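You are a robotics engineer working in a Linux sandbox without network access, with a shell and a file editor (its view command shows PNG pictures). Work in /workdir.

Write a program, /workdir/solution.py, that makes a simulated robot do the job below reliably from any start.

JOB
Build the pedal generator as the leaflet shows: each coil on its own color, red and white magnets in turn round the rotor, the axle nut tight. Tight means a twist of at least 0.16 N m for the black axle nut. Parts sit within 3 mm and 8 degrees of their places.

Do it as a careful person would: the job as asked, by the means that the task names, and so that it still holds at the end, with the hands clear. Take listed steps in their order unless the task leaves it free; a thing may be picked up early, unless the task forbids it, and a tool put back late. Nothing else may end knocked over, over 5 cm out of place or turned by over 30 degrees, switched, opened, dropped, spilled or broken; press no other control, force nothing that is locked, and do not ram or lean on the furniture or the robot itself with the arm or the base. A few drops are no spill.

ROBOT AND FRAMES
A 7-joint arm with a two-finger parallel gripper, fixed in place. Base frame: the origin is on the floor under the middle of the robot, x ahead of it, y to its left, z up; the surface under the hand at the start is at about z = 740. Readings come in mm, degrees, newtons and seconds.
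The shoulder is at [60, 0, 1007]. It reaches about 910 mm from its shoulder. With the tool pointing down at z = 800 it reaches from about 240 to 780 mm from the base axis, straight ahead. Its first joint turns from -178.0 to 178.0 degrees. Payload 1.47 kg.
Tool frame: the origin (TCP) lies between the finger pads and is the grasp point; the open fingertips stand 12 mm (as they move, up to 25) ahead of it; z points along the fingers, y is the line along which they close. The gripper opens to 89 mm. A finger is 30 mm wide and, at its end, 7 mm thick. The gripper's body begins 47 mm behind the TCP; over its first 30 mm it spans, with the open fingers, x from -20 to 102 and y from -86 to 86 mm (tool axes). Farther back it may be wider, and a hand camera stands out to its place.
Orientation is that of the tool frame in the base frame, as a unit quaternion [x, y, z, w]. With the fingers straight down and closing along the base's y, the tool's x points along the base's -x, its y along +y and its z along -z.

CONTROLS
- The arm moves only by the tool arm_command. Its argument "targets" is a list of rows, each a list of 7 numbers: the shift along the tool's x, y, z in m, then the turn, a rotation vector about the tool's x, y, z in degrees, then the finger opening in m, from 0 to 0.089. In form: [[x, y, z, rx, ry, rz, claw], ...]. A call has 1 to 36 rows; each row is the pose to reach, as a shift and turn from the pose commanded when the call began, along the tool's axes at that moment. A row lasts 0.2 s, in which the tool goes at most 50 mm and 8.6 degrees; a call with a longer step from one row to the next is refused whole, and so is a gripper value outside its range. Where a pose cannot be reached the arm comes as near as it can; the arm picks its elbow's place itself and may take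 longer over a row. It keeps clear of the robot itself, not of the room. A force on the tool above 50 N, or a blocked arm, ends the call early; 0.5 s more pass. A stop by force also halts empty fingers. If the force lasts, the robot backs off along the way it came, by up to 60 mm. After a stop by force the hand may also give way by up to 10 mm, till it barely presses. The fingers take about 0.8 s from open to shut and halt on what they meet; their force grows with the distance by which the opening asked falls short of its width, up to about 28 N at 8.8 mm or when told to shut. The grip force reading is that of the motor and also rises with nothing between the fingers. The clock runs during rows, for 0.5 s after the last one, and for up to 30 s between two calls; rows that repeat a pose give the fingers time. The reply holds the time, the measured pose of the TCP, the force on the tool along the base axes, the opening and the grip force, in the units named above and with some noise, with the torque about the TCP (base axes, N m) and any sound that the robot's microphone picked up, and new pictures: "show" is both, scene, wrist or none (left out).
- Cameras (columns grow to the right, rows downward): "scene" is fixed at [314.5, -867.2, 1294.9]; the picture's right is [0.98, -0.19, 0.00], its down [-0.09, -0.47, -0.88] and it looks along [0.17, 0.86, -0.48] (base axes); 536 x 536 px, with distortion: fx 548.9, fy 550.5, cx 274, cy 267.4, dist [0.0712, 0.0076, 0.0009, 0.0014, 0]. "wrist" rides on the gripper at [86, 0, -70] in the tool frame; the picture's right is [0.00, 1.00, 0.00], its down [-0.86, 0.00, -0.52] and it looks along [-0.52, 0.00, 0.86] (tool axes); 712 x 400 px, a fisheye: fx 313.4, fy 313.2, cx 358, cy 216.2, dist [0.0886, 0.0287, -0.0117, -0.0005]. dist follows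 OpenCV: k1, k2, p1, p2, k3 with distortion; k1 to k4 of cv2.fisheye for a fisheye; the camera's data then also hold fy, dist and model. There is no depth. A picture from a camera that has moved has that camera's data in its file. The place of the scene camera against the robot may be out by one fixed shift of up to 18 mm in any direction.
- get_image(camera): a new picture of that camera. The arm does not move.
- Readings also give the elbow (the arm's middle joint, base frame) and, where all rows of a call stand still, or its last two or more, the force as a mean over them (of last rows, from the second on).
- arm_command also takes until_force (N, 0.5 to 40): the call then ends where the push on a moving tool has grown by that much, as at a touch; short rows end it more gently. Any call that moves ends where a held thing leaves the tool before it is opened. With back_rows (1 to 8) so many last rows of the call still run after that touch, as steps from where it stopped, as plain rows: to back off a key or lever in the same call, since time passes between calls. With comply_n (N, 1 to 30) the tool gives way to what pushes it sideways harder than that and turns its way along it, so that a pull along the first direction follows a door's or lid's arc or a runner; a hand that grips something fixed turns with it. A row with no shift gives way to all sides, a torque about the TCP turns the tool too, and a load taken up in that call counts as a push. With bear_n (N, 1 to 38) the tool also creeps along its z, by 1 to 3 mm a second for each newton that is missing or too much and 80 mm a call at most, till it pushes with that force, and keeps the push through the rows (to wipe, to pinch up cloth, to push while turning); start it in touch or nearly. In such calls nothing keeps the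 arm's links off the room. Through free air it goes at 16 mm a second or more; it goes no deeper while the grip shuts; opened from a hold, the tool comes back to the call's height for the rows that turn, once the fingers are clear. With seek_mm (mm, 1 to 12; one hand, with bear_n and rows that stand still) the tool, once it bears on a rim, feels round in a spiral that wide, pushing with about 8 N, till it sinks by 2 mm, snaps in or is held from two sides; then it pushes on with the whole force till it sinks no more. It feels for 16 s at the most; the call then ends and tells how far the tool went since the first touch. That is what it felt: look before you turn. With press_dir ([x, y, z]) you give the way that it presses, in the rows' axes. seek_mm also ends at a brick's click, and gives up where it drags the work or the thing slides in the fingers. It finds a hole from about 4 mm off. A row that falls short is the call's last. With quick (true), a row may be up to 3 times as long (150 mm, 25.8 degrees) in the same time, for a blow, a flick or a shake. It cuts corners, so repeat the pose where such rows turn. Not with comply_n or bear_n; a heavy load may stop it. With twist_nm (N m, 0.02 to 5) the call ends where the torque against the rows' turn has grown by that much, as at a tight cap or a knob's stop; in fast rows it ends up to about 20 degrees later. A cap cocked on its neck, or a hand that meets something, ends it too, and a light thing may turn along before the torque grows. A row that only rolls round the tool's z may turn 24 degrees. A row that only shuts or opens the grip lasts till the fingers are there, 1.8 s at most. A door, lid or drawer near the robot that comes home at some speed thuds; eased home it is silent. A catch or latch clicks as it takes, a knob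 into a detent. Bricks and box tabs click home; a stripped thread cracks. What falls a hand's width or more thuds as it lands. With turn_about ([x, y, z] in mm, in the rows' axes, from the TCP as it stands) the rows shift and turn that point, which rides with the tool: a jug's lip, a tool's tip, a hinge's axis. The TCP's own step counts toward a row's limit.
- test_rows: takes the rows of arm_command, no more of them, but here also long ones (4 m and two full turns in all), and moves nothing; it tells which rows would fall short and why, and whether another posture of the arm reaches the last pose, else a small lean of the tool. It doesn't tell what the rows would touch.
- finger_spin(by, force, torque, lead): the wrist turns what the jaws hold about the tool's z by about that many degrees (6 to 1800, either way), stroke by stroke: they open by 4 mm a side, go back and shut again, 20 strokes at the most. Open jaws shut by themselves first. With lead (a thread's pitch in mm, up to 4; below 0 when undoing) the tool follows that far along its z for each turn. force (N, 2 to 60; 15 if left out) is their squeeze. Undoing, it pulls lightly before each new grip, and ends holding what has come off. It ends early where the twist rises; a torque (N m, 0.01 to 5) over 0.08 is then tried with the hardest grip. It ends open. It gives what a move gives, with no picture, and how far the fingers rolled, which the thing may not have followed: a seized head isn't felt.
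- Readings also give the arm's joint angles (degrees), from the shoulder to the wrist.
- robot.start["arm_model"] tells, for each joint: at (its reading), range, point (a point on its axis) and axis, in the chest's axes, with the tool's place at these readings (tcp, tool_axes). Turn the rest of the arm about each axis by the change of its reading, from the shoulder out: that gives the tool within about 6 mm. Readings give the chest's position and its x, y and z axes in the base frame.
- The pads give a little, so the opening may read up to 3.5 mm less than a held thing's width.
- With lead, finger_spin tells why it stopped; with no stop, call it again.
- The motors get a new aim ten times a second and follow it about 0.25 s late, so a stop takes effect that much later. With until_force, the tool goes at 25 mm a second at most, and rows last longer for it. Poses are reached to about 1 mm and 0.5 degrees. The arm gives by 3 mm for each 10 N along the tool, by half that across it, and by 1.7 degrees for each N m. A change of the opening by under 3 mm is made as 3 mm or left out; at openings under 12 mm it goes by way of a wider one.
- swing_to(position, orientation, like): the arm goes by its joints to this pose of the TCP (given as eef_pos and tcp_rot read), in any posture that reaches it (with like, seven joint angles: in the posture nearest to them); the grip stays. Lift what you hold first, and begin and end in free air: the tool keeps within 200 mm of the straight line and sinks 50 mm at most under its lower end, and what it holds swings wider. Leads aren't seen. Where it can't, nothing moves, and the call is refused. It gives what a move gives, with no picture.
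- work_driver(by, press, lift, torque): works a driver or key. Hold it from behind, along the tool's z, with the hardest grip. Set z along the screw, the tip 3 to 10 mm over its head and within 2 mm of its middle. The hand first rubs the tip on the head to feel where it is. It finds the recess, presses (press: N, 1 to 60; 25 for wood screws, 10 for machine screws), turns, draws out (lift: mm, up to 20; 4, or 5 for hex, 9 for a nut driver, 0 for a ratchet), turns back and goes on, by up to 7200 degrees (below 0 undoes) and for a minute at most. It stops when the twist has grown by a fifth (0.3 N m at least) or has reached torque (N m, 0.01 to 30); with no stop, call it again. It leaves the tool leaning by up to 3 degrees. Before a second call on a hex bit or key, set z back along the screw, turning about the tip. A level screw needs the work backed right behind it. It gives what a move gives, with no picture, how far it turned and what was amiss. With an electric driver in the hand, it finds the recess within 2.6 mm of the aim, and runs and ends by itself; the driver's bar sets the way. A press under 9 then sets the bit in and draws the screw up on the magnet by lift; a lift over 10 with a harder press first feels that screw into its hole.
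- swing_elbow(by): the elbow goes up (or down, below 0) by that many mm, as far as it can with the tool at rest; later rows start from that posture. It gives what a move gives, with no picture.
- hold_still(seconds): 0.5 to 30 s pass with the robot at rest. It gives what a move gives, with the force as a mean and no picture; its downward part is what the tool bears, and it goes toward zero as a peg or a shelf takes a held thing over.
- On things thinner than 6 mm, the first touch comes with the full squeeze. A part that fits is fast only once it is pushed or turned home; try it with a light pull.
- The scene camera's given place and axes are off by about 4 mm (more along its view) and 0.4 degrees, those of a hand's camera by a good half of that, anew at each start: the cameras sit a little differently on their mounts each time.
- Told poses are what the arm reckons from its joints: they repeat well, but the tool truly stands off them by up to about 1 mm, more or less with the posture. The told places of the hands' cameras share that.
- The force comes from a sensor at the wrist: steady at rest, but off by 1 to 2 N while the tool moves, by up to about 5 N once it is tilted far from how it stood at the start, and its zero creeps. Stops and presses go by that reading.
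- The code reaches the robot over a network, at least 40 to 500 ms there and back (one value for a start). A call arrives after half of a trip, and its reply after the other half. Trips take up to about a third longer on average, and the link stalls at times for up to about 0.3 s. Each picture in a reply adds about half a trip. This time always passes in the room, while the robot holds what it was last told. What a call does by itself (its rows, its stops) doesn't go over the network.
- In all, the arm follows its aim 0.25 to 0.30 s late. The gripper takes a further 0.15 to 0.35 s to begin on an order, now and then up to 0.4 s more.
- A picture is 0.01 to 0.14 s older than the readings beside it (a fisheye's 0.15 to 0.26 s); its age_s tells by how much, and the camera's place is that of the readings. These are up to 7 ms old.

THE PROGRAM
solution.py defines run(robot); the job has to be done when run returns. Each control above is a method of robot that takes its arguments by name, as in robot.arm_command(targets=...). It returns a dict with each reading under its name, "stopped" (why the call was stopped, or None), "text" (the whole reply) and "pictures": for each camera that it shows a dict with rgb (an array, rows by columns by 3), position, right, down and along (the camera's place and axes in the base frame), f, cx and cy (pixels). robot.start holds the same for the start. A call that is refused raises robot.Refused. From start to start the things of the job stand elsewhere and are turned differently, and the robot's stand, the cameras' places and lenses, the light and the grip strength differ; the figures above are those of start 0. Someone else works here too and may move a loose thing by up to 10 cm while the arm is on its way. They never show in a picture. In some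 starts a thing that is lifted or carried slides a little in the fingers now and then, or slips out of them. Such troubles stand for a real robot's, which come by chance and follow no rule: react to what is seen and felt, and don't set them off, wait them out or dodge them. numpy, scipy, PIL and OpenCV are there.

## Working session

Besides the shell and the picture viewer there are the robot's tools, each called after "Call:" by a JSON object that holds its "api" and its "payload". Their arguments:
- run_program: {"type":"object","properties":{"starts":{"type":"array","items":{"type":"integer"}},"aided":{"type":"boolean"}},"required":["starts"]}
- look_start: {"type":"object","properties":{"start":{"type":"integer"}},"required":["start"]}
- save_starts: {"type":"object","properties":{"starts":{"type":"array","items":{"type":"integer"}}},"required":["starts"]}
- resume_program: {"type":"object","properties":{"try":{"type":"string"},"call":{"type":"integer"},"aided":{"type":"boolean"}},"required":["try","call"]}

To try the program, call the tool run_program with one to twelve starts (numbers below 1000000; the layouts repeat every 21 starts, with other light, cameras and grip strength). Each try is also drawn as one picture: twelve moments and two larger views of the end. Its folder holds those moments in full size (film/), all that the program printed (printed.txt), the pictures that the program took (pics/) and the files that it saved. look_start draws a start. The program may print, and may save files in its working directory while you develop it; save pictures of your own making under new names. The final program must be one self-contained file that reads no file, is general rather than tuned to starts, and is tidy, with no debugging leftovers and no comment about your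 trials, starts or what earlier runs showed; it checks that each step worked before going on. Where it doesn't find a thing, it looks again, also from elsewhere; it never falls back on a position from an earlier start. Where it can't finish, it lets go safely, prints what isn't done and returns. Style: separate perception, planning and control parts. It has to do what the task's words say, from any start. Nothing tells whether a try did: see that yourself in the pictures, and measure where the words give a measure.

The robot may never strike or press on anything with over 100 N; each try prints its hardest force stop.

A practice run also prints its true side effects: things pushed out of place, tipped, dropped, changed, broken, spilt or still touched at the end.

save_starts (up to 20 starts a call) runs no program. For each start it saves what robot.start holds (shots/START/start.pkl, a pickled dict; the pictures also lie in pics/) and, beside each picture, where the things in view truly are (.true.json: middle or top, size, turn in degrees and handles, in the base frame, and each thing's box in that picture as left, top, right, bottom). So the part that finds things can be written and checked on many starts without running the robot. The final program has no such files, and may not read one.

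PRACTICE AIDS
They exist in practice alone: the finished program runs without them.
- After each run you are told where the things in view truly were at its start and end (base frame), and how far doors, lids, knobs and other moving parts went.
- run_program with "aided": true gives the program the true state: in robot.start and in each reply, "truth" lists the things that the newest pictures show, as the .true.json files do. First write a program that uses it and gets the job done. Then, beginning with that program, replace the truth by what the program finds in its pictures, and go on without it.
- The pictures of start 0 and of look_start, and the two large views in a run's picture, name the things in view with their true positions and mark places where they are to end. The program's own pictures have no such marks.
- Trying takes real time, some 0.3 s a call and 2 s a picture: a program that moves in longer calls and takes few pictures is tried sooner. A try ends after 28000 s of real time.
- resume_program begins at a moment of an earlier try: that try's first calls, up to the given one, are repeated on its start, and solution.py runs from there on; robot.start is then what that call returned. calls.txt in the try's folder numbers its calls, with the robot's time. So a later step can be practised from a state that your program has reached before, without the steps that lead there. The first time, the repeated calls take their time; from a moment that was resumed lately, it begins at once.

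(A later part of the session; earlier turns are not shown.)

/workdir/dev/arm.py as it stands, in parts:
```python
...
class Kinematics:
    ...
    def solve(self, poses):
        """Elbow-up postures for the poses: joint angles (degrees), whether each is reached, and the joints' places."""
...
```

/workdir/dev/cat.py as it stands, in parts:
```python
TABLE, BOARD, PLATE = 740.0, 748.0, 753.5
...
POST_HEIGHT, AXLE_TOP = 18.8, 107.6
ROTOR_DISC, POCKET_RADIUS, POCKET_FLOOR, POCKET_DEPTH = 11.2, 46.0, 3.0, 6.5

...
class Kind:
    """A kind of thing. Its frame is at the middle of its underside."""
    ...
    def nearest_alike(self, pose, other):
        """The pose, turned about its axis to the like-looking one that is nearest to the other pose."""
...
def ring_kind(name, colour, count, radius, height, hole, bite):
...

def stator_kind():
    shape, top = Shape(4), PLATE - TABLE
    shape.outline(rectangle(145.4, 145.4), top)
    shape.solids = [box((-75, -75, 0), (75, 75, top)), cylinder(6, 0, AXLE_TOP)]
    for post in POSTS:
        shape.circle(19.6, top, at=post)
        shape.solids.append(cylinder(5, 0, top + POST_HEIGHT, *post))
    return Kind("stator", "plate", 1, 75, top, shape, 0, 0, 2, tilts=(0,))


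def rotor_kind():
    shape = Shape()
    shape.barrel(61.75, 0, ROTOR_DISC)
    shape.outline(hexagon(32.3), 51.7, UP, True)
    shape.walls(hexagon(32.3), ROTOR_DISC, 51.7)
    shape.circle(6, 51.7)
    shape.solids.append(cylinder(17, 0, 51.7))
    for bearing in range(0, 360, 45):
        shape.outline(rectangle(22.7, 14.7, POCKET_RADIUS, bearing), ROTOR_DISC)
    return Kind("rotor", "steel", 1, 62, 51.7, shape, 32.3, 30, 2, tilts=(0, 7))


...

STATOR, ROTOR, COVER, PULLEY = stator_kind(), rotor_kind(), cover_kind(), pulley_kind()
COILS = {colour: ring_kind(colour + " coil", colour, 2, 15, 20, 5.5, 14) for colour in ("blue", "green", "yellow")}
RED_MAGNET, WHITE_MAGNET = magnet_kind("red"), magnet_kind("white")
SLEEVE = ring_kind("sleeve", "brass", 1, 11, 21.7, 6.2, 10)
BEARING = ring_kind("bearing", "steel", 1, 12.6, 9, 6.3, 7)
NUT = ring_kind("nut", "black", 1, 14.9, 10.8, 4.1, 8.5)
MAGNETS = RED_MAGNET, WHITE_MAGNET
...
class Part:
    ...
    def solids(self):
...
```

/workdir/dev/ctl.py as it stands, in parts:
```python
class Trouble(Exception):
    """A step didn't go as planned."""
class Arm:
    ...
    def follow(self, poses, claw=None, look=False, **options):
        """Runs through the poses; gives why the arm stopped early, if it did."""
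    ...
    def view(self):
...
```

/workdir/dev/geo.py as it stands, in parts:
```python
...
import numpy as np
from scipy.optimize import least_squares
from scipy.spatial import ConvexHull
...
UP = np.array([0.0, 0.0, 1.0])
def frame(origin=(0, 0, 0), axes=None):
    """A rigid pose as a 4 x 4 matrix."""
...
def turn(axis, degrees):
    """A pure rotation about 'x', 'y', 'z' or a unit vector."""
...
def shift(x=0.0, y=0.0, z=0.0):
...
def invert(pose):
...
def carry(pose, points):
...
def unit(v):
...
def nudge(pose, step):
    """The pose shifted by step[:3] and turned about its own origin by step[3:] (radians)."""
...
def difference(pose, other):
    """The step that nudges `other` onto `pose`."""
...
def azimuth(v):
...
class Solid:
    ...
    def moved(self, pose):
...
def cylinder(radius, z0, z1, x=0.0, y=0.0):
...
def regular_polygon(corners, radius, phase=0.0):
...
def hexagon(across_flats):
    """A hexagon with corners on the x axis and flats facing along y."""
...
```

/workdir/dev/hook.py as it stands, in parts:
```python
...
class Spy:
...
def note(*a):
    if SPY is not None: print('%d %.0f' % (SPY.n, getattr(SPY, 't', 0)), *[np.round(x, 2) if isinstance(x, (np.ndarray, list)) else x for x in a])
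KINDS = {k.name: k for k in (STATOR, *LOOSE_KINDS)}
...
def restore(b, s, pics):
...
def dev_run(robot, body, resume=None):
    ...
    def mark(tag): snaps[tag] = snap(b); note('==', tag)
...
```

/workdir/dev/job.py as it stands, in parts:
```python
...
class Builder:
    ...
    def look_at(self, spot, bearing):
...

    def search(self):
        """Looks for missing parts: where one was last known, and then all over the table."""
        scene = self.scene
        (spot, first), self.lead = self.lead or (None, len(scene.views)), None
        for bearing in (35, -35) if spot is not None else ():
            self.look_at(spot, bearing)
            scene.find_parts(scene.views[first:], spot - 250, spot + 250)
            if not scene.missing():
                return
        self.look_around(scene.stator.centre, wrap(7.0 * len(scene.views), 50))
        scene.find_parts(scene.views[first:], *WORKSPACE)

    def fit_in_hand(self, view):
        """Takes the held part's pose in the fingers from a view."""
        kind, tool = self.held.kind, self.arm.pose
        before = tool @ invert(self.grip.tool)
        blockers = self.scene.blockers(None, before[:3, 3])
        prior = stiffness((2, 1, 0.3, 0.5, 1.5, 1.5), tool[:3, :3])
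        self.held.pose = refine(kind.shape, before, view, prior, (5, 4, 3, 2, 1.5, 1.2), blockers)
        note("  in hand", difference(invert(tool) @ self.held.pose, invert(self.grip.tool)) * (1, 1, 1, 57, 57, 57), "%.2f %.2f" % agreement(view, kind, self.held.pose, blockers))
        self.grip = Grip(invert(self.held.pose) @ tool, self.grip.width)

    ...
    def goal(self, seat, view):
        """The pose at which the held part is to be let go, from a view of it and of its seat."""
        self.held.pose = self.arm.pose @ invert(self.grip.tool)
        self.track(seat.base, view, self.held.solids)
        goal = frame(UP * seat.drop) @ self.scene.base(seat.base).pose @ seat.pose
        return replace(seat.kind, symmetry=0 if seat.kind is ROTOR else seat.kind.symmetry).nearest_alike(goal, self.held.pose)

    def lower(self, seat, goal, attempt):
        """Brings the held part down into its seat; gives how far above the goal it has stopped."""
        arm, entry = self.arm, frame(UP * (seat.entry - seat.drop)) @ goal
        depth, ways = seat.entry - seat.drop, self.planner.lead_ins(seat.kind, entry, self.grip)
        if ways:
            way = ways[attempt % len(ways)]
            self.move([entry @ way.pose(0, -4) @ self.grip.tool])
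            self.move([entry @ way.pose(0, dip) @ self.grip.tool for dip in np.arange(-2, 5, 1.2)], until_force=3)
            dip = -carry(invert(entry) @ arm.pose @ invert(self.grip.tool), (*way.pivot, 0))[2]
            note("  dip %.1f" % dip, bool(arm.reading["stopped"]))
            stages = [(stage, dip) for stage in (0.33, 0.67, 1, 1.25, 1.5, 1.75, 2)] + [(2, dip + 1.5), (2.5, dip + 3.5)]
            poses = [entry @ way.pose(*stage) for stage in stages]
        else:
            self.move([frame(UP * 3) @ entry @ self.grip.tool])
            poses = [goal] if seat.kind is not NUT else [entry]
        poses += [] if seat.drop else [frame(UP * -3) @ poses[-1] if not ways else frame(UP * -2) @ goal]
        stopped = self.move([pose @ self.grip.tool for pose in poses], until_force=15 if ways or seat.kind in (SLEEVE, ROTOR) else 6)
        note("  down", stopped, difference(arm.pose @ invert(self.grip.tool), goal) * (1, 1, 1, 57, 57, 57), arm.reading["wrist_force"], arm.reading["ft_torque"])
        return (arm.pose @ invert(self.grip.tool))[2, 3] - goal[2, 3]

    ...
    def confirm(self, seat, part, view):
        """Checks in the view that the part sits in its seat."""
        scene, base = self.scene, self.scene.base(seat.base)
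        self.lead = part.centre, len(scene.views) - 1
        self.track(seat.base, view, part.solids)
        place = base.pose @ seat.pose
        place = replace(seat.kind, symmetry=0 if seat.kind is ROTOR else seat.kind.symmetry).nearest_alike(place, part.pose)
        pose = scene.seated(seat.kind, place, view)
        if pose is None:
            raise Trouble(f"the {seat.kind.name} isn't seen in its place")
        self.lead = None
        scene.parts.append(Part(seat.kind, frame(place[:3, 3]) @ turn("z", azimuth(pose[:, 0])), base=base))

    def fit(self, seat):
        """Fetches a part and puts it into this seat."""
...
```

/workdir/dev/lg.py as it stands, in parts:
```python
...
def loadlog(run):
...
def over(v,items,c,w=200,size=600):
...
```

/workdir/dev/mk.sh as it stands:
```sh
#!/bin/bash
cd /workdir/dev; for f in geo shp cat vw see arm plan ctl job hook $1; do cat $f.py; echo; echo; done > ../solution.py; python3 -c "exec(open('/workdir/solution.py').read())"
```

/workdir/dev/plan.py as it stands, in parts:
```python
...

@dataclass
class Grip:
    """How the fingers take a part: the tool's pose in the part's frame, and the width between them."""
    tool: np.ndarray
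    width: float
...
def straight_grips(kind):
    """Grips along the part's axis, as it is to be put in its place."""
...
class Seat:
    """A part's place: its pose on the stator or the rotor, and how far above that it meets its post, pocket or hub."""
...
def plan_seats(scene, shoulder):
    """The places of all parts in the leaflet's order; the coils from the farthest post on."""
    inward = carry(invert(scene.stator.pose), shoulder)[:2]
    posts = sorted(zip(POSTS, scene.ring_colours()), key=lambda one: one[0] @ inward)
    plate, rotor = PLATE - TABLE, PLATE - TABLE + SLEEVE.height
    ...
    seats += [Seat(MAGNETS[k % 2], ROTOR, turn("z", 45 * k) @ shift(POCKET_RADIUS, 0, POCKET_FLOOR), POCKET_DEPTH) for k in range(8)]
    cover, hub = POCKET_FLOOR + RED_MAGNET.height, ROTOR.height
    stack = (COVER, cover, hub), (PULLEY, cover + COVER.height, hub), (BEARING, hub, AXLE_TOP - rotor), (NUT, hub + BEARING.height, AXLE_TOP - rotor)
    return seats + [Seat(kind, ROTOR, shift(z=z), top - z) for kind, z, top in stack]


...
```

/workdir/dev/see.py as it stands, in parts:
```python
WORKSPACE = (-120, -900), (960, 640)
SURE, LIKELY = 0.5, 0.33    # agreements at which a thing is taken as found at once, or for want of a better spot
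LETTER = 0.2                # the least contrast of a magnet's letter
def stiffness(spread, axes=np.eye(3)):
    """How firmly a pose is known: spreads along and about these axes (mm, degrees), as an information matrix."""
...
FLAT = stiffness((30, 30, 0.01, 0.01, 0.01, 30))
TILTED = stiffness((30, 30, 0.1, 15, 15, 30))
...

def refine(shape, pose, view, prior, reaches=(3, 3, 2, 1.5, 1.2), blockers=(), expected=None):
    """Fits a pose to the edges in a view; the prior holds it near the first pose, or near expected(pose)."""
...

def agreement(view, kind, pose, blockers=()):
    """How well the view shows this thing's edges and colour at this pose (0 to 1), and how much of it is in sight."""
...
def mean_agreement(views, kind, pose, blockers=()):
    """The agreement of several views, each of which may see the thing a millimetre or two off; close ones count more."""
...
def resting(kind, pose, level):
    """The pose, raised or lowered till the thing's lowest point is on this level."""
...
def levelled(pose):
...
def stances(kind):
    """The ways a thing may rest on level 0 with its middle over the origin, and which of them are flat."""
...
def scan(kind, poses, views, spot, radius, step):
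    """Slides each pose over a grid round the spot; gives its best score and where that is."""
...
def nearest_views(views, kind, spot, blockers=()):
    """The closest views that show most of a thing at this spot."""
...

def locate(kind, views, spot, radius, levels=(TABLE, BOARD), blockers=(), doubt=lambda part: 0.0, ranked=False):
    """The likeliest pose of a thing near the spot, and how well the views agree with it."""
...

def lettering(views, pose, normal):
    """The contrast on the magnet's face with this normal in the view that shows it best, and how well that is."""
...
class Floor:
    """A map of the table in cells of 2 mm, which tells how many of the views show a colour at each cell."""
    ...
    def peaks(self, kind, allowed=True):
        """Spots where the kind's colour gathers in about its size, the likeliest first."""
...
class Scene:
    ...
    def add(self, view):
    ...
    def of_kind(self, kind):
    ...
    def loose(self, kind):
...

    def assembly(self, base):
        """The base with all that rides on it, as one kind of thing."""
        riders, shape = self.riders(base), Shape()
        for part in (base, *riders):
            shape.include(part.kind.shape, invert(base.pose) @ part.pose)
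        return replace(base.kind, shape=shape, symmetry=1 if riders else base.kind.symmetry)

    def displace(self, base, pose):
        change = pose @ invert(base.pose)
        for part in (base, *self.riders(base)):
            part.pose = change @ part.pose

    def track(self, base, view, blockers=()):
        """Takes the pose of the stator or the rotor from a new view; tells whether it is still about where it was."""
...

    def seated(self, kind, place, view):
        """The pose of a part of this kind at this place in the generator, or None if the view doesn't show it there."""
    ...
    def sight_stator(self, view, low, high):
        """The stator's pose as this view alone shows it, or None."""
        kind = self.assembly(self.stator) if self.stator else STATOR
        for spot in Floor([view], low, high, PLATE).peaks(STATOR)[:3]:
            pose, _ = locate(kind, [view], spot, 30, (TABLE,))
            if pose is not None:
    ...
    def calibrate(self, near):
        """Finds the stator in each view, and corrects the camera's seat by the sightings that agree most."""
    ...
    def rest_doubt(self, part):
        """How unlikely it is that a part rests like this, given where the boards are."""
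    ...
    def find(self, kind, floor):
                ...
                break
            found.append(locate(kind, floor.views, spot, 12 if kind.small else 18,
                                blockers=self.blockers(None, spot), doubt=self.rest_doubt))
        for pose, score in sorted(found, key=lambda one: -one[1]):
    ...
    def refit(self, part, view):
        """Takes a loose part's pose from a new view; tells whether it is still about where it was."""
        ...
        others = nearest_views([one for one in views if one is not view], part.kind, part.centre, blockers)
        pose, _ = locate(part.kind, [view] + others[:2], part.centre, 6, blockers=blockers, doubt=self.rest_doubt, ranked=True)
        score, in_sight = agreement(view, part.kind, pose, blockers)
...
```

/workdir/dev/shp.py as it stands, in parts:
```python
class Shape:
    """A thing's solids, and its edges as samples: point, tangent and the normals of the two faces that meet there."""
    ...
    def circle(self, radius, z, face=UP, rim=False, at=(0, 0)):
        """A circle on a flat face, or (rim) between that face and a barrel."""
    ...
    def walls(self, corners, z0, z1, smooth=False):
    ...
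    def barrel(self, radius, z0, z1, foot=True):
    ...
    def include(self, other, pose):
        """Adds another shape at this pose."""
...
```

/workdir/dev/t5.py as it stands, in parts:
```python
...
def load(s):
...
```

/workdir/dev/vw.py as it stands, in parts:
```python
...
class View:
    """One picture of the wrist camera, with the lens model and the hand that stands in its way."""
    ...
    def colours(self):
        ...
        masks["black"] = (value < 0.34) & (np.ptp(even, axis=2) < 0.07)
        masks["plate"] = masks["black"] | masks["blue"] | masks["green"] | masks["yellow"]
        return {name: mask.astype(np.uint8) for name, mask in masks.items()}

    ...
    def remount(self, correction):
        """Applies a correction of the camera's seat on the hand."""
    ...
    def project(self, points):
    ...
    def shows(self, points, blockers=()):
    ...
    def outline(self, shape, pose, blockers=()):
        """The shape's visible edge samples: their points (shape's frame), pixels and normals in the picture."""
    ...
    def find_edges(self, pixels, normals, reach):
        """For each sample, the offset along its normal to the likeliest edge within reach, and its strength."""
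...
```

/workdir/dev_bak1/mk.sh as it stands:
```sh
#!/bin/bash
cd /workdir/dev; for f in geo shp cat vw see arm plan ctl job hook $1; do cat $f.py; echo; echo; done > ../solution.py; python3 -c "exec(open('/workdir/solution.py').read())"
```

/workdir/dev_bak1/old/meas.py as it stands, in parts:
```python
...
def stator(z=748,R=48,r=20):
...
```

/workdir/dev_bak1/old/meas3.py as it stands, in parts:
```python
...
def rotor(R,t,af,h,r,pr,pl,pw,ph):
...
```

View /tmp/a.png

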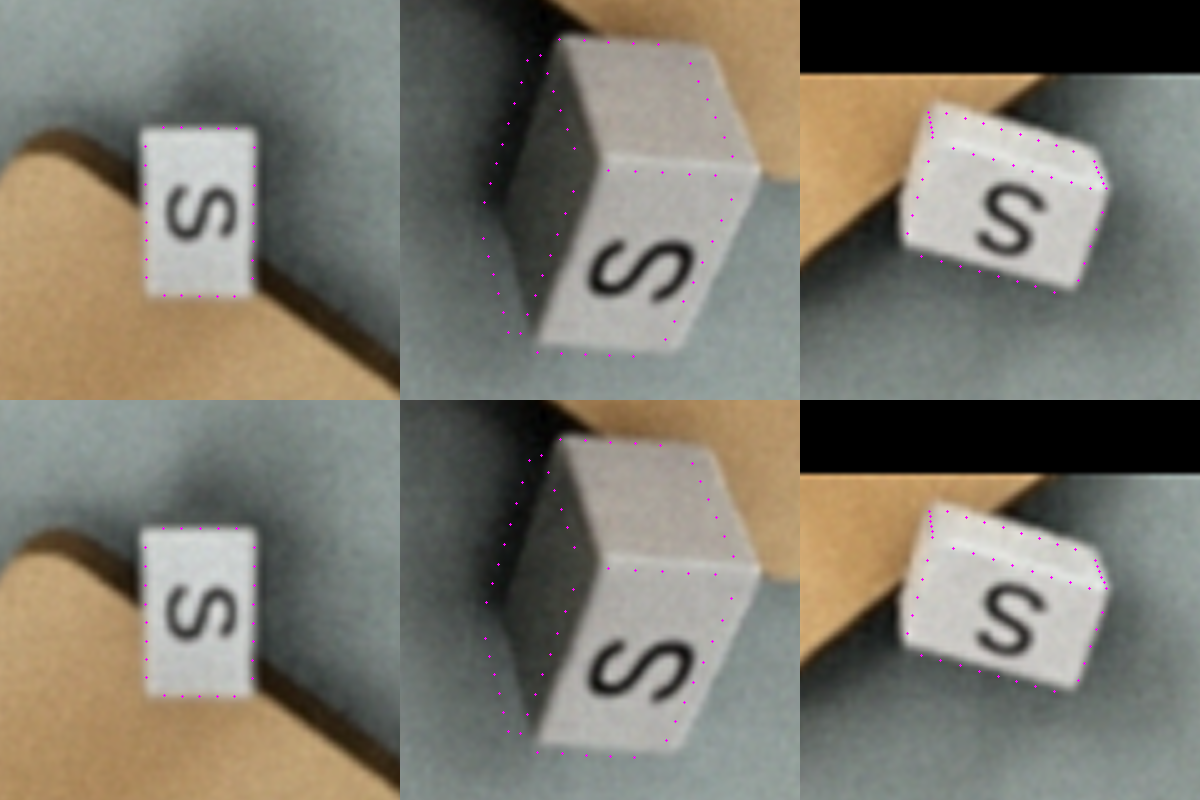

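```bash
cd /workdir/dev; cat > ed.py <<'E'
def sub(f, *pairs):
    s=open('/workdir/dev/'+f).read()
    for a,b in pairs:
        assert s.count(a)==1,(f,a,s.count(a))
        s=s.replace(a,b)
    open('/workdir/dev/'+f,'w').write(s)
def between(f,a,b,new):
    s=open('/workdir/dev/'+f).read(); assert s.count(a)==1,(a,s.count(a)); i=s.index(a); j=s.index(b,i+1) if b else len(s)
    open('/workdir/dev/'+f,'w').write(s[:i]+new+s[j:])
E
python3 - <<'E'
from ed import *
between('see.py','def refine(','def agreement(','''def refine(shape, pose, view, prior, reaches=(3, 3, 2, 1.5, 1.2), blockers=(), expected=None, others=()):
    """Fits a pose to the edges in a view; the prior holds it near the first pose, or near expected(pose).

    Other views help to fix the turn; each of them may see the thing a few pixels off."""
    first, slips = pose, np.zeros((1 + len(others), 2))
    prior = block_diag(prior, 1e6 * np.eye(2), 0.2 * np.eye(2 * len(others)))
    for reach in reaches:
        rows, offsets, strengths = [], [], []
        for k, one in enumerate((view, *others)):
            points, pixels, normals = one.outline(shape, pose, blockers)
            if len(points) >= 8:
                points = carry(pose, points)
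                slopes = ((one.project(points + 0.1 * np.eye(3)[:, None]) - pixels) * normals).sum(-1).T * 10
                rows.append(np.hstack([slopes, np.cross(points - pose[:3, 3], slopes), np.kron(np.eye(len(slips))[k], normals)]))
                offset, strength = one.find_edges(pixels + slips[k], normals, reach)
                offsets.append(offset)
                strengths.append(strength)
        if not rows:
            break
        rows, offsets, strengths = map(np.concatenate, (rows, offsets, strengths))
        pull, step = prior @ np.r_[difference(expected(pose) if expected else first, pose), -slips.ravel()], np.zeros(len(prior))
        for _ in range(4):
            weights = strengths ** 2 / (1 + ((offsets - rows @ step) / (reach / 3)) ** 2)
            step = np.linalg.solve(rows.T @ (rows * weights[:, None]) + prior, rows.T @ (weights * offsets) + pull)
        pose, slips = nudge(pose, step[:6]), slips + step[6:].reshape(-1, 2)
    return pose


''')
sub('geo.py',("from scipy.optimize","from scipy.linalg import block_diag\nfrom scipy.optimize"))
between('see.py','def locate(','def lettering(','''def locate(kind, views, spot, radius, levels, blockers=(), doubt=lambda part: 0.0, hint=None):
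    """The likeliest pose of a thing near the spot, and how well the views, the best one first, agree with it."""
    if not views:
        return None, 0.0
    poses, flat = stances(kind)
    level = np.r_[np.repeat(levels, flat.sum()), np.full((~flat).sum(), levels[0])]
    poses = np.concatenate([poses[flat]] * len(levels) + [poses[~flat]])
    poses[:, 2, 3] += level
    flat = np.arange(len(poses)) < flat.sum() * len(levels)
    fine = np.linalg.norm(views[0].eye - spot) < 230
    scores, places = scan(kind, poses, views[:1 if fine else 2], spot, radius, (1 if kind.small else 1.5) * (1.3 if fine else 2))
    starts = [(frame(places[k]) @ poses[k], flat[k], level[k]) for group in [flat & (level == one) for one in levels] + [~flat]
              for k in [k for k in np.argsort(-scores) if group[k]][:3]]
    results = []
    for start, is_flat, ground in starts + ([] if hint is None else [(hint, False, levels[0])]):
        def expected(pose):
            return resting(kind, frame(pose[:3, 3], start[:3, :3]) if is_flat else pose, ground)

        pose = refine(kind.shape, start, views[0], FLAT if is_flat else TILTED, blockers=blockers, expected=expected,
                      others=() if is_flat else views[1:])
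        score = mean_agreement(views, kind, pose, blockers) - 0.025 * (not is_flat) - doubt(Part(kind, pose))
        if kind in MAGNETS:
            sides = [lettering(views, pose, normal) for normal in np.vstack([np.eye(3)[:2], -np.eye(3)[:2]])]
            score -= 0.1 * any(contrast > 1.5 * LETTER and quality > 0.6 for contrast, quality in sides)
        results.append((pose, score))
    return max(results, key=lambda result: result[1])


''')
sub('see.py',('''            found.append(locate(kind, floor.views, spot, 12 if kind.small else 18,
                                blockers=self.blockers(None, spot), doubt=self.rest_doubt))''','''            blockers = self.blockers(None, spot)
            views = nearest_views(floor.views, kind, spot, blockers)
            found.append(locate(kind, views, spot, 12 if kind.small else 18, (TABLE, BOARD), blockers, self.rest_doubt))'''),
('''pose, _ = locate(part.kind, [view] + others[:2], part.centre, 6, blockers=blockers, doubt=self.rest_doubt, ranked=True)''',
 '''pose, _ = locate(part.kind, [view] + others[:2], part.centre, 6, (TABLE, BOARD), blockers, self.rest_doubt, None if part.flat else part.pose)'''))
between('see.py','    def assembly(','    def displace(','''    def assembly(self, base):
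        """The base with what rides on it, as one kind of thing. On the stator, the riders only hide edges."""
        shape, riders = Shape(), self.riders(base)
        covered = any(part.kind is COVER for part in riders)
        for part in (base, *riders):
            pose = invert(base.pose) @ part.pose
            if base is self.stator and part is not base:
                shape.solids += [solid.moved(pose) for solid in part.kind.shape.solids]
            elif not (covered and part.kind in MAGNETS):
                shape.include(HUB if covered and part.kind is ROTOR else part.kind.shape, pose)
        return replace(base.kind, shape=shape)

''')
between('see.py','    def track(','    def seated(','''    def track(self, view, blockers=()):
        """Takes the poses of the stator and the rotor on it from a new view; tells whether they are about where they were."""
        for base in [self.stator] + [rotor for rotor in self.of_kind(ROTOR) if rotor.base]:
            kind, fits = self.assembly(base), []
            for spin in [0] if base is self.stator else sorted(range(-90, 90, 5), key=abs):
                pose = refine(kind.shape, base.pose @ turn("z", spin), view, FLAT, (6, 4, 3, 2, 1.5, 1.2), blockers)
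                score, in_sight = agreement(view, kind, pose, blockers)
                fits.append((score - abs(spin) / 2000, pose))
                if spin == 0 and (score > SURE or len(self.riders(base)) > 8):
                    break
            score, pose = max(fits, key=lambda fit: fit[0])
            note("  " + kind.name, difference(pose, base.pose)[[0, 1, 5]] * (1, 1, 57), "%.2f %.2f" % (score, in_sight), len(fits))
            if score > LIKELY:
                self.displace(base, pose)
            elif base is self.stator and in_sight > 0.1:
                return False
        return True

''')
sub('see.py',('''pose, _ = locate(kind, [view], spot, 30, (TABLE,))''','''pose, _ = locate(STATOR, nearest_views([view], STATOR, spot), spot, 30, (TABLE,))'''))
sub('cat.py',('''def rotor_kind():
    shape = Shape()
    shape.barrel(61.75, 0, ROTOR_DISC)
    shape.outline(hexagon(32.3), 51.7, UP, True)
    shape.walls(hexagon(32.3), ROTOR_DISC, 51.7)
    shape.circle(6, 51.7)
    shape.solids.append(cylinder(17, 0, 51.7))
''','''def hub_shape():
    shape = Shape()
    shape.outline(hexagon(32.3), HUB_TOP, UP, True)
    shape.walls(hexagon(32.3), ROTOR_DISC, HUB_TOP)
    shape.circle(6, HUB_TOP)
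    shape.solids.append(cylinder(17, 0, HUB_TOP))
    return shape


def rotor_kind():
    shape = Shape()
    shape.barrel(61.75, 0, ROTOR_DISC)
    shape.include(HUB, np.eye(4))
'''),("62, 51.7, shape","62, HUB_TOP, shape"),("STATOR, ROTOR, COVER, PULLEY = ","HUB = hub_shape()\nSTATOR, ROTOR, COVER, PULLEY = "),
("ROTOR_DISC, POCKET_RADIUS, POCKET_FLOOR, POCKET_DEPTH = 11.2, 46.0, 3.0, 6.5","ROTOR_DISC, HUB_TOP, POCKET_RADIUS, POCKET_FLOOR, POCKET_DEPTH = 11.2, 51.4, 46.0, 3.0, 6.5"))
sub('plan.py',("cover, hub = POCKET_FLOOR + RED_MAGNET.height, ROTOR.height","cover, hub = POCKET_FLOOR + RED_MAGNET.height - 0.6, HUB_TOP"))
between('job.py','    def track(','    def search(','''    def track(self, view, blockers):
        """Brings the generator's pose up to date, and looks for it anew if it has been moved."""
        scene = self.scene
        if not scene.track(view, blockers):
            centre = scene.stator.centre
            self.look_at(centre, -30)
            pose = levelled(self.sight_stator([centre + (*step, 0) for step in regular_polygon(3, 80)]))
            scene.displace(scene.stator, STATOR.nearest_alike(pose, scene.stator.pose))
            scene.track(scene.views[-1])
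            raise Trouble("the stator isn't where it was")

''')
sub('job.py',("self.track(seat.base, view, self.held.solids)","self.track(view, self.held.solids)"),("self.track(seat.base, view, part.solids)","self.track(view, part.solids)"),
 ("stiffness((2, 1, 0.3, 0.5, 1.5, 1.5), tool","stiffness((0.8, 1, 0.6, 0.5, 1.5, 1.5), tool"))
E
cat > v1.py <<'E'
from lg import *
import builtins
b,L=loadlog('016'); S=L['snaps']; note=lambda *a: print(*a)
restore(b,S['9'],L['pics']); sc=b.scene
sc.stator=None; sc.correction=np.eye(4); allv=sc.views; sc.views=allv[:10]; [v.remount(np.eye(4)) for v in allv]; sc.calibrate(np.array([542,-73,740.])); corr=sc.correction; print(difference(corr,np.eye(4))*[1,1,1,57,57,57])
for t in S: S[t]['corr']=corr
restore(b,S['9'],L['pics']); v=View(*L['pics'][43]); sc.add(v)
p=[p for p in sc.loose(WHITE_MAGNET) if p.tilt>10][0]; t0=time.time(); sc.refit(p,v); print(time.time()-t0)
for t,idx in (('12',(-1,1,2)),('15',(-1,1,2)),('16',(-1,4,5)),('17',(-1,1,2)),('18',(-1,1,2,3,4))):
    restore(b,S[t],L['pics']); n=S[t]['nviews']; print('==',t)
    for i in idx:
        v=View(*L['pics'][n+i]); sc.add(v); bl=[]
        if i in (1,2) and t!='16' or t=='16' and i>0:
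            K={'12':RED_MAGNET,'15':WHITE_MAGNET,'16':COVER,'17':PULLEY,'18':BEARING}[t]
            if v.opening<K.width+2:
                b.held=Part(K,None); g=straight_grips(K)[0]; b.grip=Grip(g.tool,g.width); b.arm.reading=dict(eef_pos=v.told_tool[:3,3],tcp_rot=Rotation.from_matrix(v.told_tool[:3,:3]).as_quat()); b.fit_in_hand(v); bl=b.held.solids
        sc.track(v,bl)
        if t=='18' and i>2: q=sc.sight_stator(v,*WORKSPACE); print('sight',None if q is None else (q[:3,3],azimuth(q[:,0])))
E
python3 v1.py
```

```text
[-0.19  0.27 -0.71 -0.01  0.12  0.03]
1.2589013576507568
== 12
== 15
== 16
== 17
== 18
sight None
sight None
```

```bash
cd /workdir/dev; sed -i "s/    if SPY is not None: print('%d %.0f' % (SPY.n, getattr(SPY, 't', 0)),/    if SPY is not None or os.environ.get('V'): print('%d %.0f' % (getattr(SPY, 'n', 0), getattr(SPY, 't', 0)),/" hook.py; V=1 python3 v1.py
```

```text
[-0.19  0.27 -0.71 -0.01  0.12  0.03]
0 0 refit white magnet [0.89 1.23 0.15] tilt 25>26 score 0.66 1.00
1.2872514724731445
== 12
0 0   stator [ 1.06 -0.19 -0.09] 0.83 0.75 1
0 0   rotor [-0.33  0.22  0.13] 0.63 0.97 1
0 0   in hand [-0.38  0.55 -0.11  0.02  0.15  0.12] 0.49 1.00
0 0   stator [-0.4  -0.19 -0.19] 0.81 0.95 1
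0 0   rotor [-0.37 -0.08  0.21] 0.62 0.58 1
0 0   in hand [-0.48  0.66 -0.19  0.01  0.41  0.37] 0.47 1.00
0 0   stator [-0.52  1.   -0.03] 0.65 0.99 1
0 0   rotor [0.49 0.55 0.34] 0.44 0.34 36
== 15
0 0   stator [ 1.79 -0.54 -0.16] 0.78 0.96 1
0 0   rotor [-0.65  0.6   0.08] 0.59 0.68 1
0 0   in hand [-0.17  0.55  0.01  0.01  0.96  0.33] 0.27 1.00
0 0   stator [-0.29  0.04 -0.07] 0.77 0.96 1
0 0   rotor [-0.2   0.08 -0.05] 0.57 0.59 1
0 0   in hand [-0.12  0.5  -0.06  0.02  0.8   0.23] 0.23 1.00
0 0   stator [-0.33  0.64  0.1 ] 0.67 1.00 1
0 0   rotor [-0.11 -0.33 -0.04] 0.41 0.37 36
== 16
0 0   stator [ 1.15 -0.06 -0.12] 0.77 0.97 1
0 0   rotor [-0.31  0.12 -0.11] 0.55 0.68 1
0 0   in hand [ 0.83  0.72 -1.31 -0.06 -0.08  0.23] 0.35 0.91
0 0   stator [ 0.5  -0.11 -0.12] 0.82 0.73 1
0 0   rotor [ 0.13  0.02 -0.34] 0.53 0.22 1
0 0   in hand [ 0.85  0.54 -1.45 -0.13 -0.03  0.28] 0.39 0.91
0 0   stator [-0.47  0.08  0.09] 0.81 0.75 1
0 0   rotor [0.06 0.05 0.06] 0.53 0.17 1
== 17
0 0   stator [ 0.97  0.   -0.18] 0.79 1.00 1
0 0   rotor [-0.36  0.18  0.31] 0.44 0.97 1
0 0   in hand [ 0.03  0.65 -0.28 -0.19 -0.24  0.01] 0.44 1.00
0 0   stator [-0.46 -0.04  0.04] 0.80 0.94 1
0 0   rotor [-0.15  0.53 -1.42] 0.50 0.67 1
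0 0   in hand [ 0.32  0.57 -0.12 -0.12 -0.21  0.02] 0.43 1.00
0 0   stator [ 0.81 -0.07  0.03] 0.76 1.00 1
0 0   rotor [-0.32  0.39 -0.95] 0.58 0.41 1
== 18
0 0   stator [ 0.56 -0.75 -0.13] 0.75 1.00 1
0 0   rotor [-0.36  1.06 -5.91] 0.40 0.98 1
0 0   in hand [ 0.05  0.6  -0.31  0.01 -0.71  0.  ] 0.48 1.00
0 0   stator [0.62 0.73 0.06] 0.67 1.00 1
0 0   rotor [-2.29  0.33  0.52] 0.29 0.77 1
0 0   stator [-0.08 -0.59 -0.03] 0.62 0.99 1
0 0   rotor [-0.89 -0.83 -6.3 ] 0.25 0.88 1
0 0   stator [-0.25  0.32 -0.02] 0.78 1.00 1
0 0   rotor [ 0.45  0.91 -0.95] 0.31 1.00 1
sight None
0 0   stator [ 0.49  0.42 -0.04] 0.78 1.00 1
0 0   rotor [ 0.81 -0.9  -8.07] 0.27 1.00 1
sight None
```

```bash
cd /workdir/dev; python3 - <<'E'
from ed import *
sub('vw.py',('masks["plate"] = masks["black"] | masks["blue"] | masks["green"] | masks["yellow"]','masks["plate"] = masks["black"] | masks["blue"] | masks["green"] | masks["yellow"]\n        masks["generator"] = masks["plate"] | masks["steel"] | masks["teal"]'))
sub('see.py',('''        kind = self.assembly(self.stator) if self.stator else STATOR
        for spot in Floor([view], low, high, PLATE).peaks(STATOR)[:3]:''','''        kind = self.assembly(self.stator) if self.stator else STATOR
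        covered = any(rotor.base for rotor in self.of_kind(ROTOR))
        for spot in Floor([view], low, high, PLATE).peaks(replace(STATOR, colour="generator") if covered else STATOR)[:3]:'''),
('''    def track(self, view, blockers=()):
        """Takes the poses of the stator and the rotor on it from a new view; tells whether they are about where they were."""
        for base in [self.stator] + [rotor for rotor in self.of_kind(ROTOR) if rotor.base]:''','''    def track(self, view, with_rotor=False, blockers=()):
        """Takes the pose of the stator, and of the rotor on it, from a new view; tells whether it is about where it was."""
        for base in [self.stator] + self.of_kind(ROTOR) * with_rotor:'''),("(score > SURE or len(self.riders(base)) > 8)","(score > 0.4 or len(self.riders(base)) > 8)"))
sub('job.py',("def track(self, view, blockers):","def track(self, seat, view, blockers):"),("scene.track(view, blockers)","scene.track(view, seat.base is ROTOR, blockers)"),("scene.track(scene.views[-1])","scene.track(scene.views[-1], seat.base is ROTOR)"),
 ("self.track(view, self.held.solids)","self.track(seat, view, self.held.solids)"),("self.track(view, part.solids)","self.track(seat, view, part.solids)"))
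between('plan.py',"    cover, hub = POCKET","\n\n@dataclass\nclass LeadIn",'''    cover, bearing = POCKET_FLOOR + RED_MAGNET.height - 0.6, rotor + HUB_TOP
    seats += [Seat(kind, ROTOR, shift(z=z), HUB_TOP - z) for kind, z in ((COVER, cover), (PULLEY, cover + COVER.height))]
    return seats + [Seat(kind, STATOR, shift(z=z), AXLE_TOP - z) for kind, z in ((BEARING, bearing), (NUT, bearing + BEARING.height))]
''')
E
sed -i 's/sc.track(v,bl)/sc.track(v,t!="18",bl)/' v1.py; V=1 python3 v1.py | tail -9
cat > r7.py <<'E'
def run(robot):
    def body(b, mark):
        seats = plan_seats(b.scene, b.shoulder); a = b.arm
        b.scene.correction = nudge(np.eye(4), np.array([-0.19, 0.27, -0.71, 0, 0.12 / 57.3, 0.03 / 57.3]))
        b.fit(seats[18]); mark('19')
        b.fit(seats[19]); mark('20')
        def st(tag):
            r = a.reading; note(tag, r['eef_pos'], r['wrist_force'], r['ft_torque'], r['joint angles'][6], r['stopped'])
        st('on'); a.follow([a.aim], look=True); a.view()
    dev_run(robot, body, ('/workdir/runs/016_start31/log.pkl', '18'))
E
./mk.sh r7
```

```text
== 18
0 0   stator [ 0.56 -0.75 -0.13] 0.75 1.00 1
0 0   in hand [ 0.07  0.63 -0.3   0.01 -0.71  0.  ] 0.49 1.00
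0 0   stator [0.63 0.73 0.06] 0.67 1.00 1
0 0   stator [-0.08 -0.58 -0.04] 0.65 0.99 1
0 0   stator [-0.26  0.33 -0.01] 0.78 1.00 1
sight (array([541.78, -73.47, 739.34]), np.float64(91.97714403969918))
0 0   stator [ 0.49  0.41 -0.04] 0.81 1.00 1
sight (array([542.22, -73.11, 740.01]), np.float64(91.91794971831048))
```

Call:
{"api": "resume_program", "payload": {"try": "016_start31", "call": 227}}

```text
start 31: the program ran to its end; ended at 552 s after 22 calls; force stops 0; side effects: gen nut is still touched; picture: runs/017_start31/film.png
truly, at the start (base frame, mm): stator plate middle [542.0, -73.0, 794.0], turned -88.0 degrees; yellow coil middle [555.0, 185.0, 758.0], turned -90.0 degrees; green coil middle [656.0, 142.0, 758.0], turned 2.0 degrees; blue coil middle [630.0, 273.0, 758.0], turned 43.0 degrees; yellow coil middle [371.0, 129.0, 750.0], turned -163.0 degrees; green coil middle [426.0, 140.0, 750.0], turned -7.0 degrees; blue coil middle [501.0, 260.0, 758.0], turned -90.0 degrees; brass axle sleeve middle [452.0, 50.0, 751.0], turned -86.0 degrees; magnet rotor middle [741.0, 273.0, 772.0], turned -96.0 degrees; north magnet middle [566.0, -225.0, 756.0], turned -143.0 degrees; south magnet middle [627.0, -212.0, 756.0], turned -158.0 degrees; north magnet middle [706.0, -268.0, 756.0], turned 169.0 degrees; south magnet middle [493.0, -204.0, 753.0], turned -47.0 degrees; north magnet middle [508.0, -357.0, 756.0], turned 80.0 degrees; south magnet middle [364.0, -237.0, 748.0], turned -22.0 degrees; north magnet middle [351.0, -358.0, 748.0], turned -126.0 degrees
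truly, at the end (base frame, mm): stator plate middle [542.0, -73.0, 794.0], turned -88.0 degrees; yellow coil middle [544.0, -119.0, 763.0], turned -127.0 degrees; green coil middle [582.0, -95.0, 763.0], turned -45.0 degrees; blue coil middle [503.0, -98.0, 763.0], turned 179.0 degrees; magnet rotor middle [543.0, -73.0, 800.0], turned -109.0 degrees; south magnet middle [502.0, -93.0, 786.0], turned -154.0 degrees; north magnet middle [586.0, -89.0, 786.0], turned 162.0 degrees; north magnet middle [527.0, -117.0, 786.0], turned -108.0 degrees; steel keeper disc middle [543.0, -73.0, 802.0], turned -109.0 degrees; teal drive pulley middle [543.0, -73.0, 817.0], turned -169.0 degrees; thrust bearing middle [542.0, -73.0, 830.0], turned 138.0 degrees; black axle nut middle [546.0, -75.0, 855.0], turned 62.0 degrees; coil kit board middle [595.0, 185.0, 744.0], turned -90.0 degrees; magnet kit board middle [611.0, -330.0, 744.0], turned -86.0 degrees; pedal generator leaflet middle [865.0, -65.0, 873.0], turned -90.0 degrees
228 515 refit bearing [ 0.88 -0.89 -0.  ] tilt 0>0 score 0.72 1.00
230 519   at pick [ 0.96 -0.58 -0.38  0.12 -0.11 -0.03] [ -8.7  32.5  16.3 107.7 -13.   41.5  13.3]
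231 521   grip 25.5 27.6 [ 0.4 -0.5 -0.5] [0.05 0.07 0.03] straight True
232 523   in hand [-0.55  1.21 -0.37  0.04  0.05 -0.  ] 0.41 1.00
232 523   stator [ 1.05 -0.18 -0.03] 0.75 0.96 1
STOP: stopped in row 2: the force on the tool changed by as much as was asked; the commanded pose now lies on the row's line, as far along as the tool got
235 527   down True [-0.15 -0.31  4.96 -0.09 -0.13 -0.  ] [ 0.3 -0.6 -0.9] [0.07 0.03 0.02]
236 529   in hand [-0.01  0.31  0.    0.01 -0.64  0.  ] 0.33 1.00
236 529   stator [-0.38 -0.31 -0.08] 0.77 0.97 1
238 532   down True [-0.03  0.03  0.05 -0.01  0.02 -0.  ] [ 0.5 -0.6 -0.2] [0.08 0.09 0.02]
240 535   stator [-0.28 -0.02 -0.02] 0.76 0.98 1
240 535   seated [ 0.07  0.09 -0.16 -0.06  0.01  0.01] 0.45 0.48
240 535 == 19
241 538 refit nut [-0.26  3.36  0.  ] tilt 0>0 score 0.61 1.00
243 543   at pick [-0.44  0.1   0.62  0.08 -0.14 -0.14] [-27.9  39.9   1.7  93.   -1.3  47.1   2.4]
244 544   grip 28.9 28.3 [ 0.4 -0.8 -0.2] [0.11 0.05 0.03] straight True
245 547   in hand [-1.84  0.54 -1.11  0.03  0.45 -0.  ] 0.26 1.00
245 547   stator [ 0.8  -0.6  -0.02] 0.72 0.96 1
248 551   down True [ 0.61  0.29 12.82 -0.02 -0.01 -0.  ] [ 0.4 -0.4  0. ] [0.05 0.06 0.02]
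248 551 == 20
248 551 on [544.4 -74.  874.8] [ 0.4 -0.4  0. ] [0.05 0.06 0.02] 5.8 stopped in row 2: the force on the tool changed by as much as was asked; the commanded pose now lies on the row's line, as far along as the tool got
```

```bash
cat /workdir/runs/017*/printed.txt | cut -c1-150 | head -12
```

```text
228 515 refit bearing [ 0.88 -0.89 -0.  ] tilt 0>0 score 0.72 1.00
230 519   at pick [ 0.96 -0.58 -0.38  0.12 -0.11 -0.03] [ -8.7  32.5  16.3 107.7 -13.   41.5  13.3]
231 521   grip 25.5 27.6 [ 0.4 -0.5 -0.5] [0.05 0.07 0.03] straight True
232 523   in hand [-0.55  1.21 -0.37  0.04  0.05 -0.  ] 0.41 1.00
232 523   stator [ 1.05 -0.18 -0.03] 0.75 0.96 1
STOP: stopped in row 2: the force on the tool changed by as much as was asked; the commanded pose now lies on the row's line, as far along as the tool
235 527   down True [-0.15 -0.31  4.96 -0.09 -0.13 -0.  ] [ 0.3 -0.6 -0.9] [0.07 0.03 0.02]
236 529   in hand [-0.01  0.31  0.    0.01 -0.64  0.  ] 0.33 1.00
236 529   stator [-0.38 -0.31 -0.08] 0.77 0.97 1
238 532   down True [-0.03  0.03  0.05 -0.01  0.02 -0.  ] [ 0.5 -0.6 -0.2] [0.08 0.09 0.02]
240 535   stator [-0.28 -0.02 -0.02] 0.76 0.98 1
240 535   seated [ 0.07  0.09 -0.16 -0.06  0.01  0.01] 0.45 0.48
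```

```bash
cd /workdir/dev; cat > v1.py <<'E'
from lg import *
b,L=loadlog('017'); S=L['snaps']; restore(b,S['19'],L['pics']); sc=b.scene; n=S['19']['nviews']
V=[View(*p) for p in L['pics'][n:]]; [v.remount(sc.correction) for v in V]
p=sc.loose(NUT)[0]; old=p.pose.copy(); sc.add(V[0]); sc.refit(p,V[0]); print(old[:3,3],p.pose[:3,3],[sc.rest_doubt(Part(NUT,q)) for q in (old,p.pose)])
ih=invert(Grip(*S['20']['grip']).tool)
g=lambda im:np.uint8(255*(im/255.)**.55)
ims=[g(over(V[0],[(NUT,p.pose)],V[0].project(p.centre),100,500))]+[g(over(v,[(NUT,v.told_tool@ih)],v.project(carry(v.told_tool@ih,[0,0,5])),140,500)) for v in V[1:3]]
cv2.imwrite('/tmp/a.png',np.hstack(ims)[...,::-1])
E
V=1 python3 v1.py
```

```text
0 0 refit nut [-0.26  3.36  0.  ] tilt 0>0 score 0.61 1.00
[ 604.99 -274.26  748.  ] [ 604.74 -270.9   748.  ] [np.float64(0.0), np.float64(0.0)]
```

View /tmp/a.png

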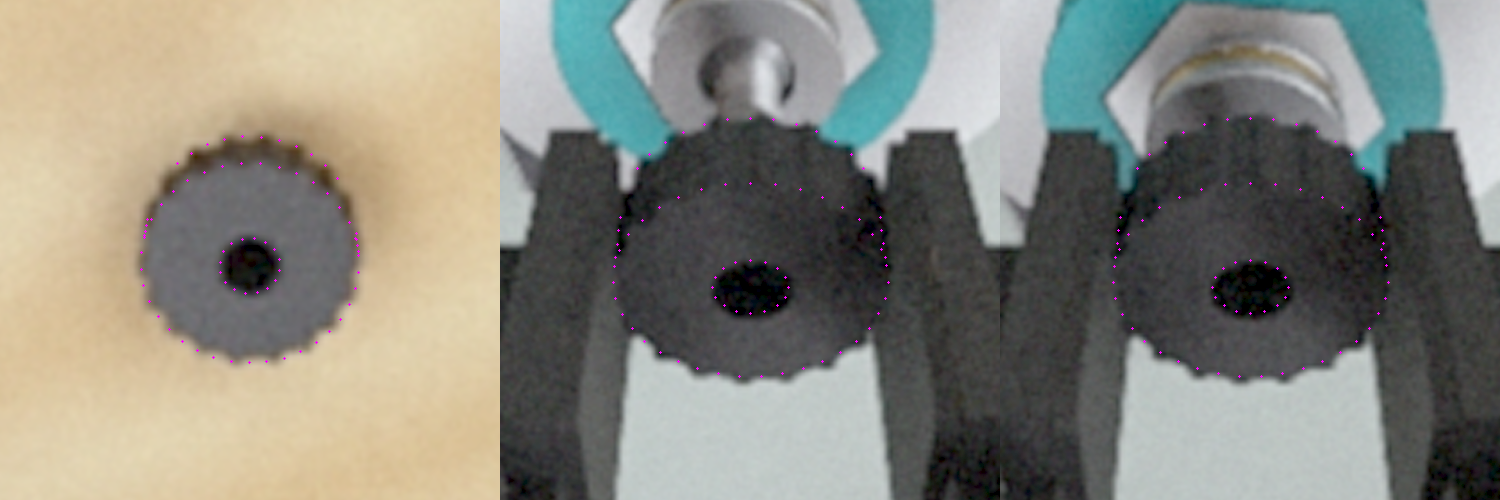

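```bash
cd /workdir/dev; cat > v1.py <<'E'
from lg import *
b,L=loadlog('017'); S=L['snaps']; restore(b,S['19'],L['pics']); sc=b.scene; n=S['19']['nviews']
V=[View(*p) for p in L['pics'][:n+1]]; [v.remount(sc.correction) for v in V]
c=np.array([607,-272,755.]); V=[v for v in V if v.shows(c[None]+np.c_[regular_polygon(8,18),np.zeros(8)]).all()]
el=lambda v:np.degrees(np.arcsin(unit(v.eye-c)[2])); V=sorted(V,key=lambda v:np.linalg.norm(v.eye-c))[:16]
print([(round(np.linalg.norm(v.eye-c)),round(el(v))) for v in V])
def K(z0,z1,r=14.9):
    s=Shape(); s.barrel(r,z0,z1); s.circle(4.1,z1); return replace(NUT,shape=s)
for z0,z1 in ((0,10.8),(0,14),(2,13),(3,14),(4,14),(4,15),(3,13),(2,14)):
    k=K(z0,z1); P=[refine(k.shape,shift(607,-272,748),v,FLAT,(4,3,2,1.5,1.2)) for v in V]; xy=np.array([p[:2,3] for p in P]); print(z0,z1,xy.mean(0),xy.std(0),'%.3f'%np.mean([agreement(v,k,p)[0] for v,p in zip(V,P)]))
W=sorted(V,key=el)[:4]
cv2.imwrite('/tmp/a.png',np.hstack([np.uint8(255*(over(v,[],v.project(c),70,350)/255.)**.6) for v in W])[...,::-1])
E
V=1 python3 v1.py
```

```text
[(217, 67), (220, 39), (224, 63), (241, 56), (261, 33), (261, 50), (261, 48), (263, 49), (265, 49), (267, 51), (270, 51), (271, 48), (272, 50), (280, 50), (282, 70), (294, 36)]
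0 10.8 [ 607.03 -271.34] [1.57 1.8 ] 0.404
0 14 [ 606.17 -273.13] [0.67 1.09] 0.554
2 13 [ 605.98 -273.95] [1.09 1.5 ] 0.662
3 14 [ 606.12 -273.27] [0.74 1.09] 0.641
4 14 [ 606.16 -273.1 ] [0.64 1.05] 0.654
4 15 [ 606.26 -272.58] [0.46 0.77] 0.607
3 13 [ 606.02 -273.81] [0.98 1.45] 0.660
2 14 [ 606.12 -273.26] [0.75 1.13] 0.572
```

View /tmp/a.png

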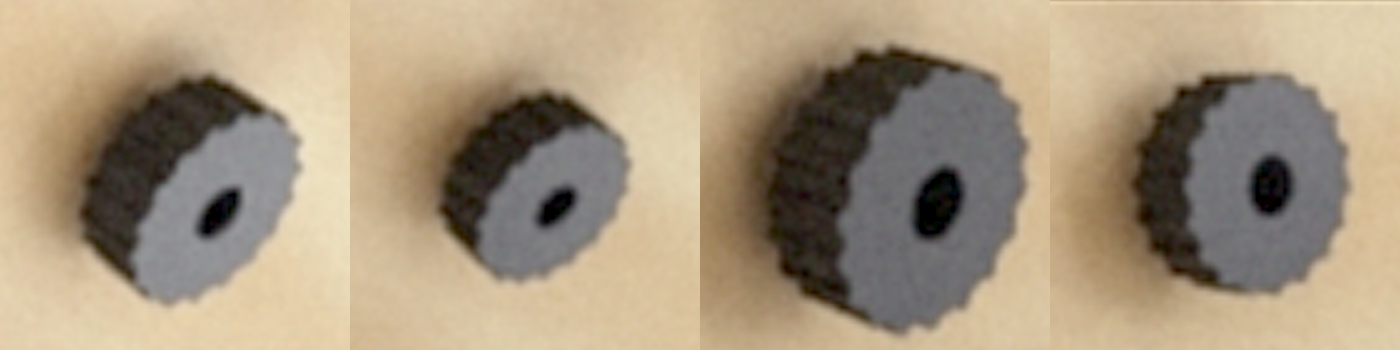

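```bash
cd /workdir/dev; sed -i 's/^for z0,z1 in .*/for z0,z1,r in ((4,14.5,14.9),(4,14.5,14.6),(4.5,14.5,14.6),(4.5,15,14.6),(5,15,14.6),(5,15.5,14.6),(6,16,14.6),(4.5,15,14.3)):/; s/k=K(z0,z1);/k=K(z0,z1,r);/; s/print(z0,z1,/print(z0,z1,r,/' v1.py; python3 v1.py; grep -h "nut" ../runs/0*/printed.txt | head -3; python3 - <<'E'
import pickle,glob
for p in glob.glob('/workdir/runs/00[67]_*/log.pkl')[:12]:
    L=pickle.load(open(p,'rb'))
    for r,_ in L:
        for t in r['truth']:
            if any(k in t['name'] for k in ('nut','bearing','keeper','pulley')): print(p[14:26],t['name'],t['size'],t['centre'],t['tilt']); break
        else: continue
        break
E
```

```text
[(217, 67), (220, 39), (224, 63), (241, 56), (261, 33), (261, 50), (261, 48), (263, 49), (265, 49), (267, 51), (270, 51), (271, 48), (272, 50), (280, 50), (282, 70), (294, 36)]
4 14.5 14.9 [ 606.21 -272.84] [0.55 0.91] 0.648
4 14.5 14.6 [ 606.23 -272.77] [0.51 0.9 ] 0.674
4.5 14.5 14.6 [ 606.25 -272.73] [0.5  0.91] 0.650
4.5 15 14.6 [ 606.29 -272.42] [0.41 0.76] 0.673
5 15 14.6 [ 606.32 -272.37] [0.42 0.75] 0.661
5 15.5 14.6 [ 606.37 -272.06] [0.41 0.66] 0.672
6 16 14.6 [ 606.46 -271.64] [0.53 0.64] 0.661
4.5 15 14.3 [ 606.33 -272.39] [0.4  0.75] 0.607
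nut 2.2715132236480713 
nut 2.0799295902252197 
nut 2.153306245803833 
```

```bash
cd /workdir/dev; python3 - <<'E'
from ed import *
sub('cat.py',('NUT = ring_kind("nut", "black", 1, 14.9, 10.8, 4.1, 8.5)','NUT = nut_kind()'),
('def stator_kind():','''def nut_kind():
    shape = Shape()
    shape.barrel(14.6, 4.4, 14.9)
    shape.circle(4.1, 14.9)
    shape.solids.append(cylinder(8, 0, 4.4))
    shape.circle(8, 0, -UP)
    return Kind("nut", "black", 1, 14.6, 14.9, shape, 29.3, 10, tilts=(0, 15, 30, 45))


def stator_kind():'''))
sub('job.py',("until_force=15 if ways or seat.kind in (SLEEVE, ROTOR) else 6","until_force=15 if ways or seat.kind in (SLEEVE, ROTOR, BEARING) else 6"))
E
cat > r7.py <<'E'
def run(robot):
    def body(b, mark):
        seats = plan_seats(b.scene, b.shoulder); a = b.arm
        b.fit(seats[19]); mark('20')
        def st(tag):
            r = a.reading; note(tag, r['eef_pos'], r['wrist_force'], r['ft_torque'], r['joint angles'][6], r['gripper_width'], r['stopped']); print('     ', r['text'].split('|')[-1][:300])
        st('on')
        for k in range(2):
            a.follow([a.aim @ turn('z', 80)], bear_n=5); st('roll')
        a.follow([frame(UP * 3) @ a.aim], until_force=4); st('pull')
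        a.follow([a.aim], look=True); a.view(); mark('21')
        for k in range(3):
            a.reading = a.robot.finger_spin(by=1800, force=15, torque=0.22, lead=1.25); st('spin'); print(a.reading['text'][:300]); a.aim = a.pose
            mark('s%d' % k)
            if a.reading['stopped']: break
    dev_run(robot, body, ('/workdir/runs/017_start31/log.pkl', '19'))
E
./mk.sh r7
```

```text
(no output)
```

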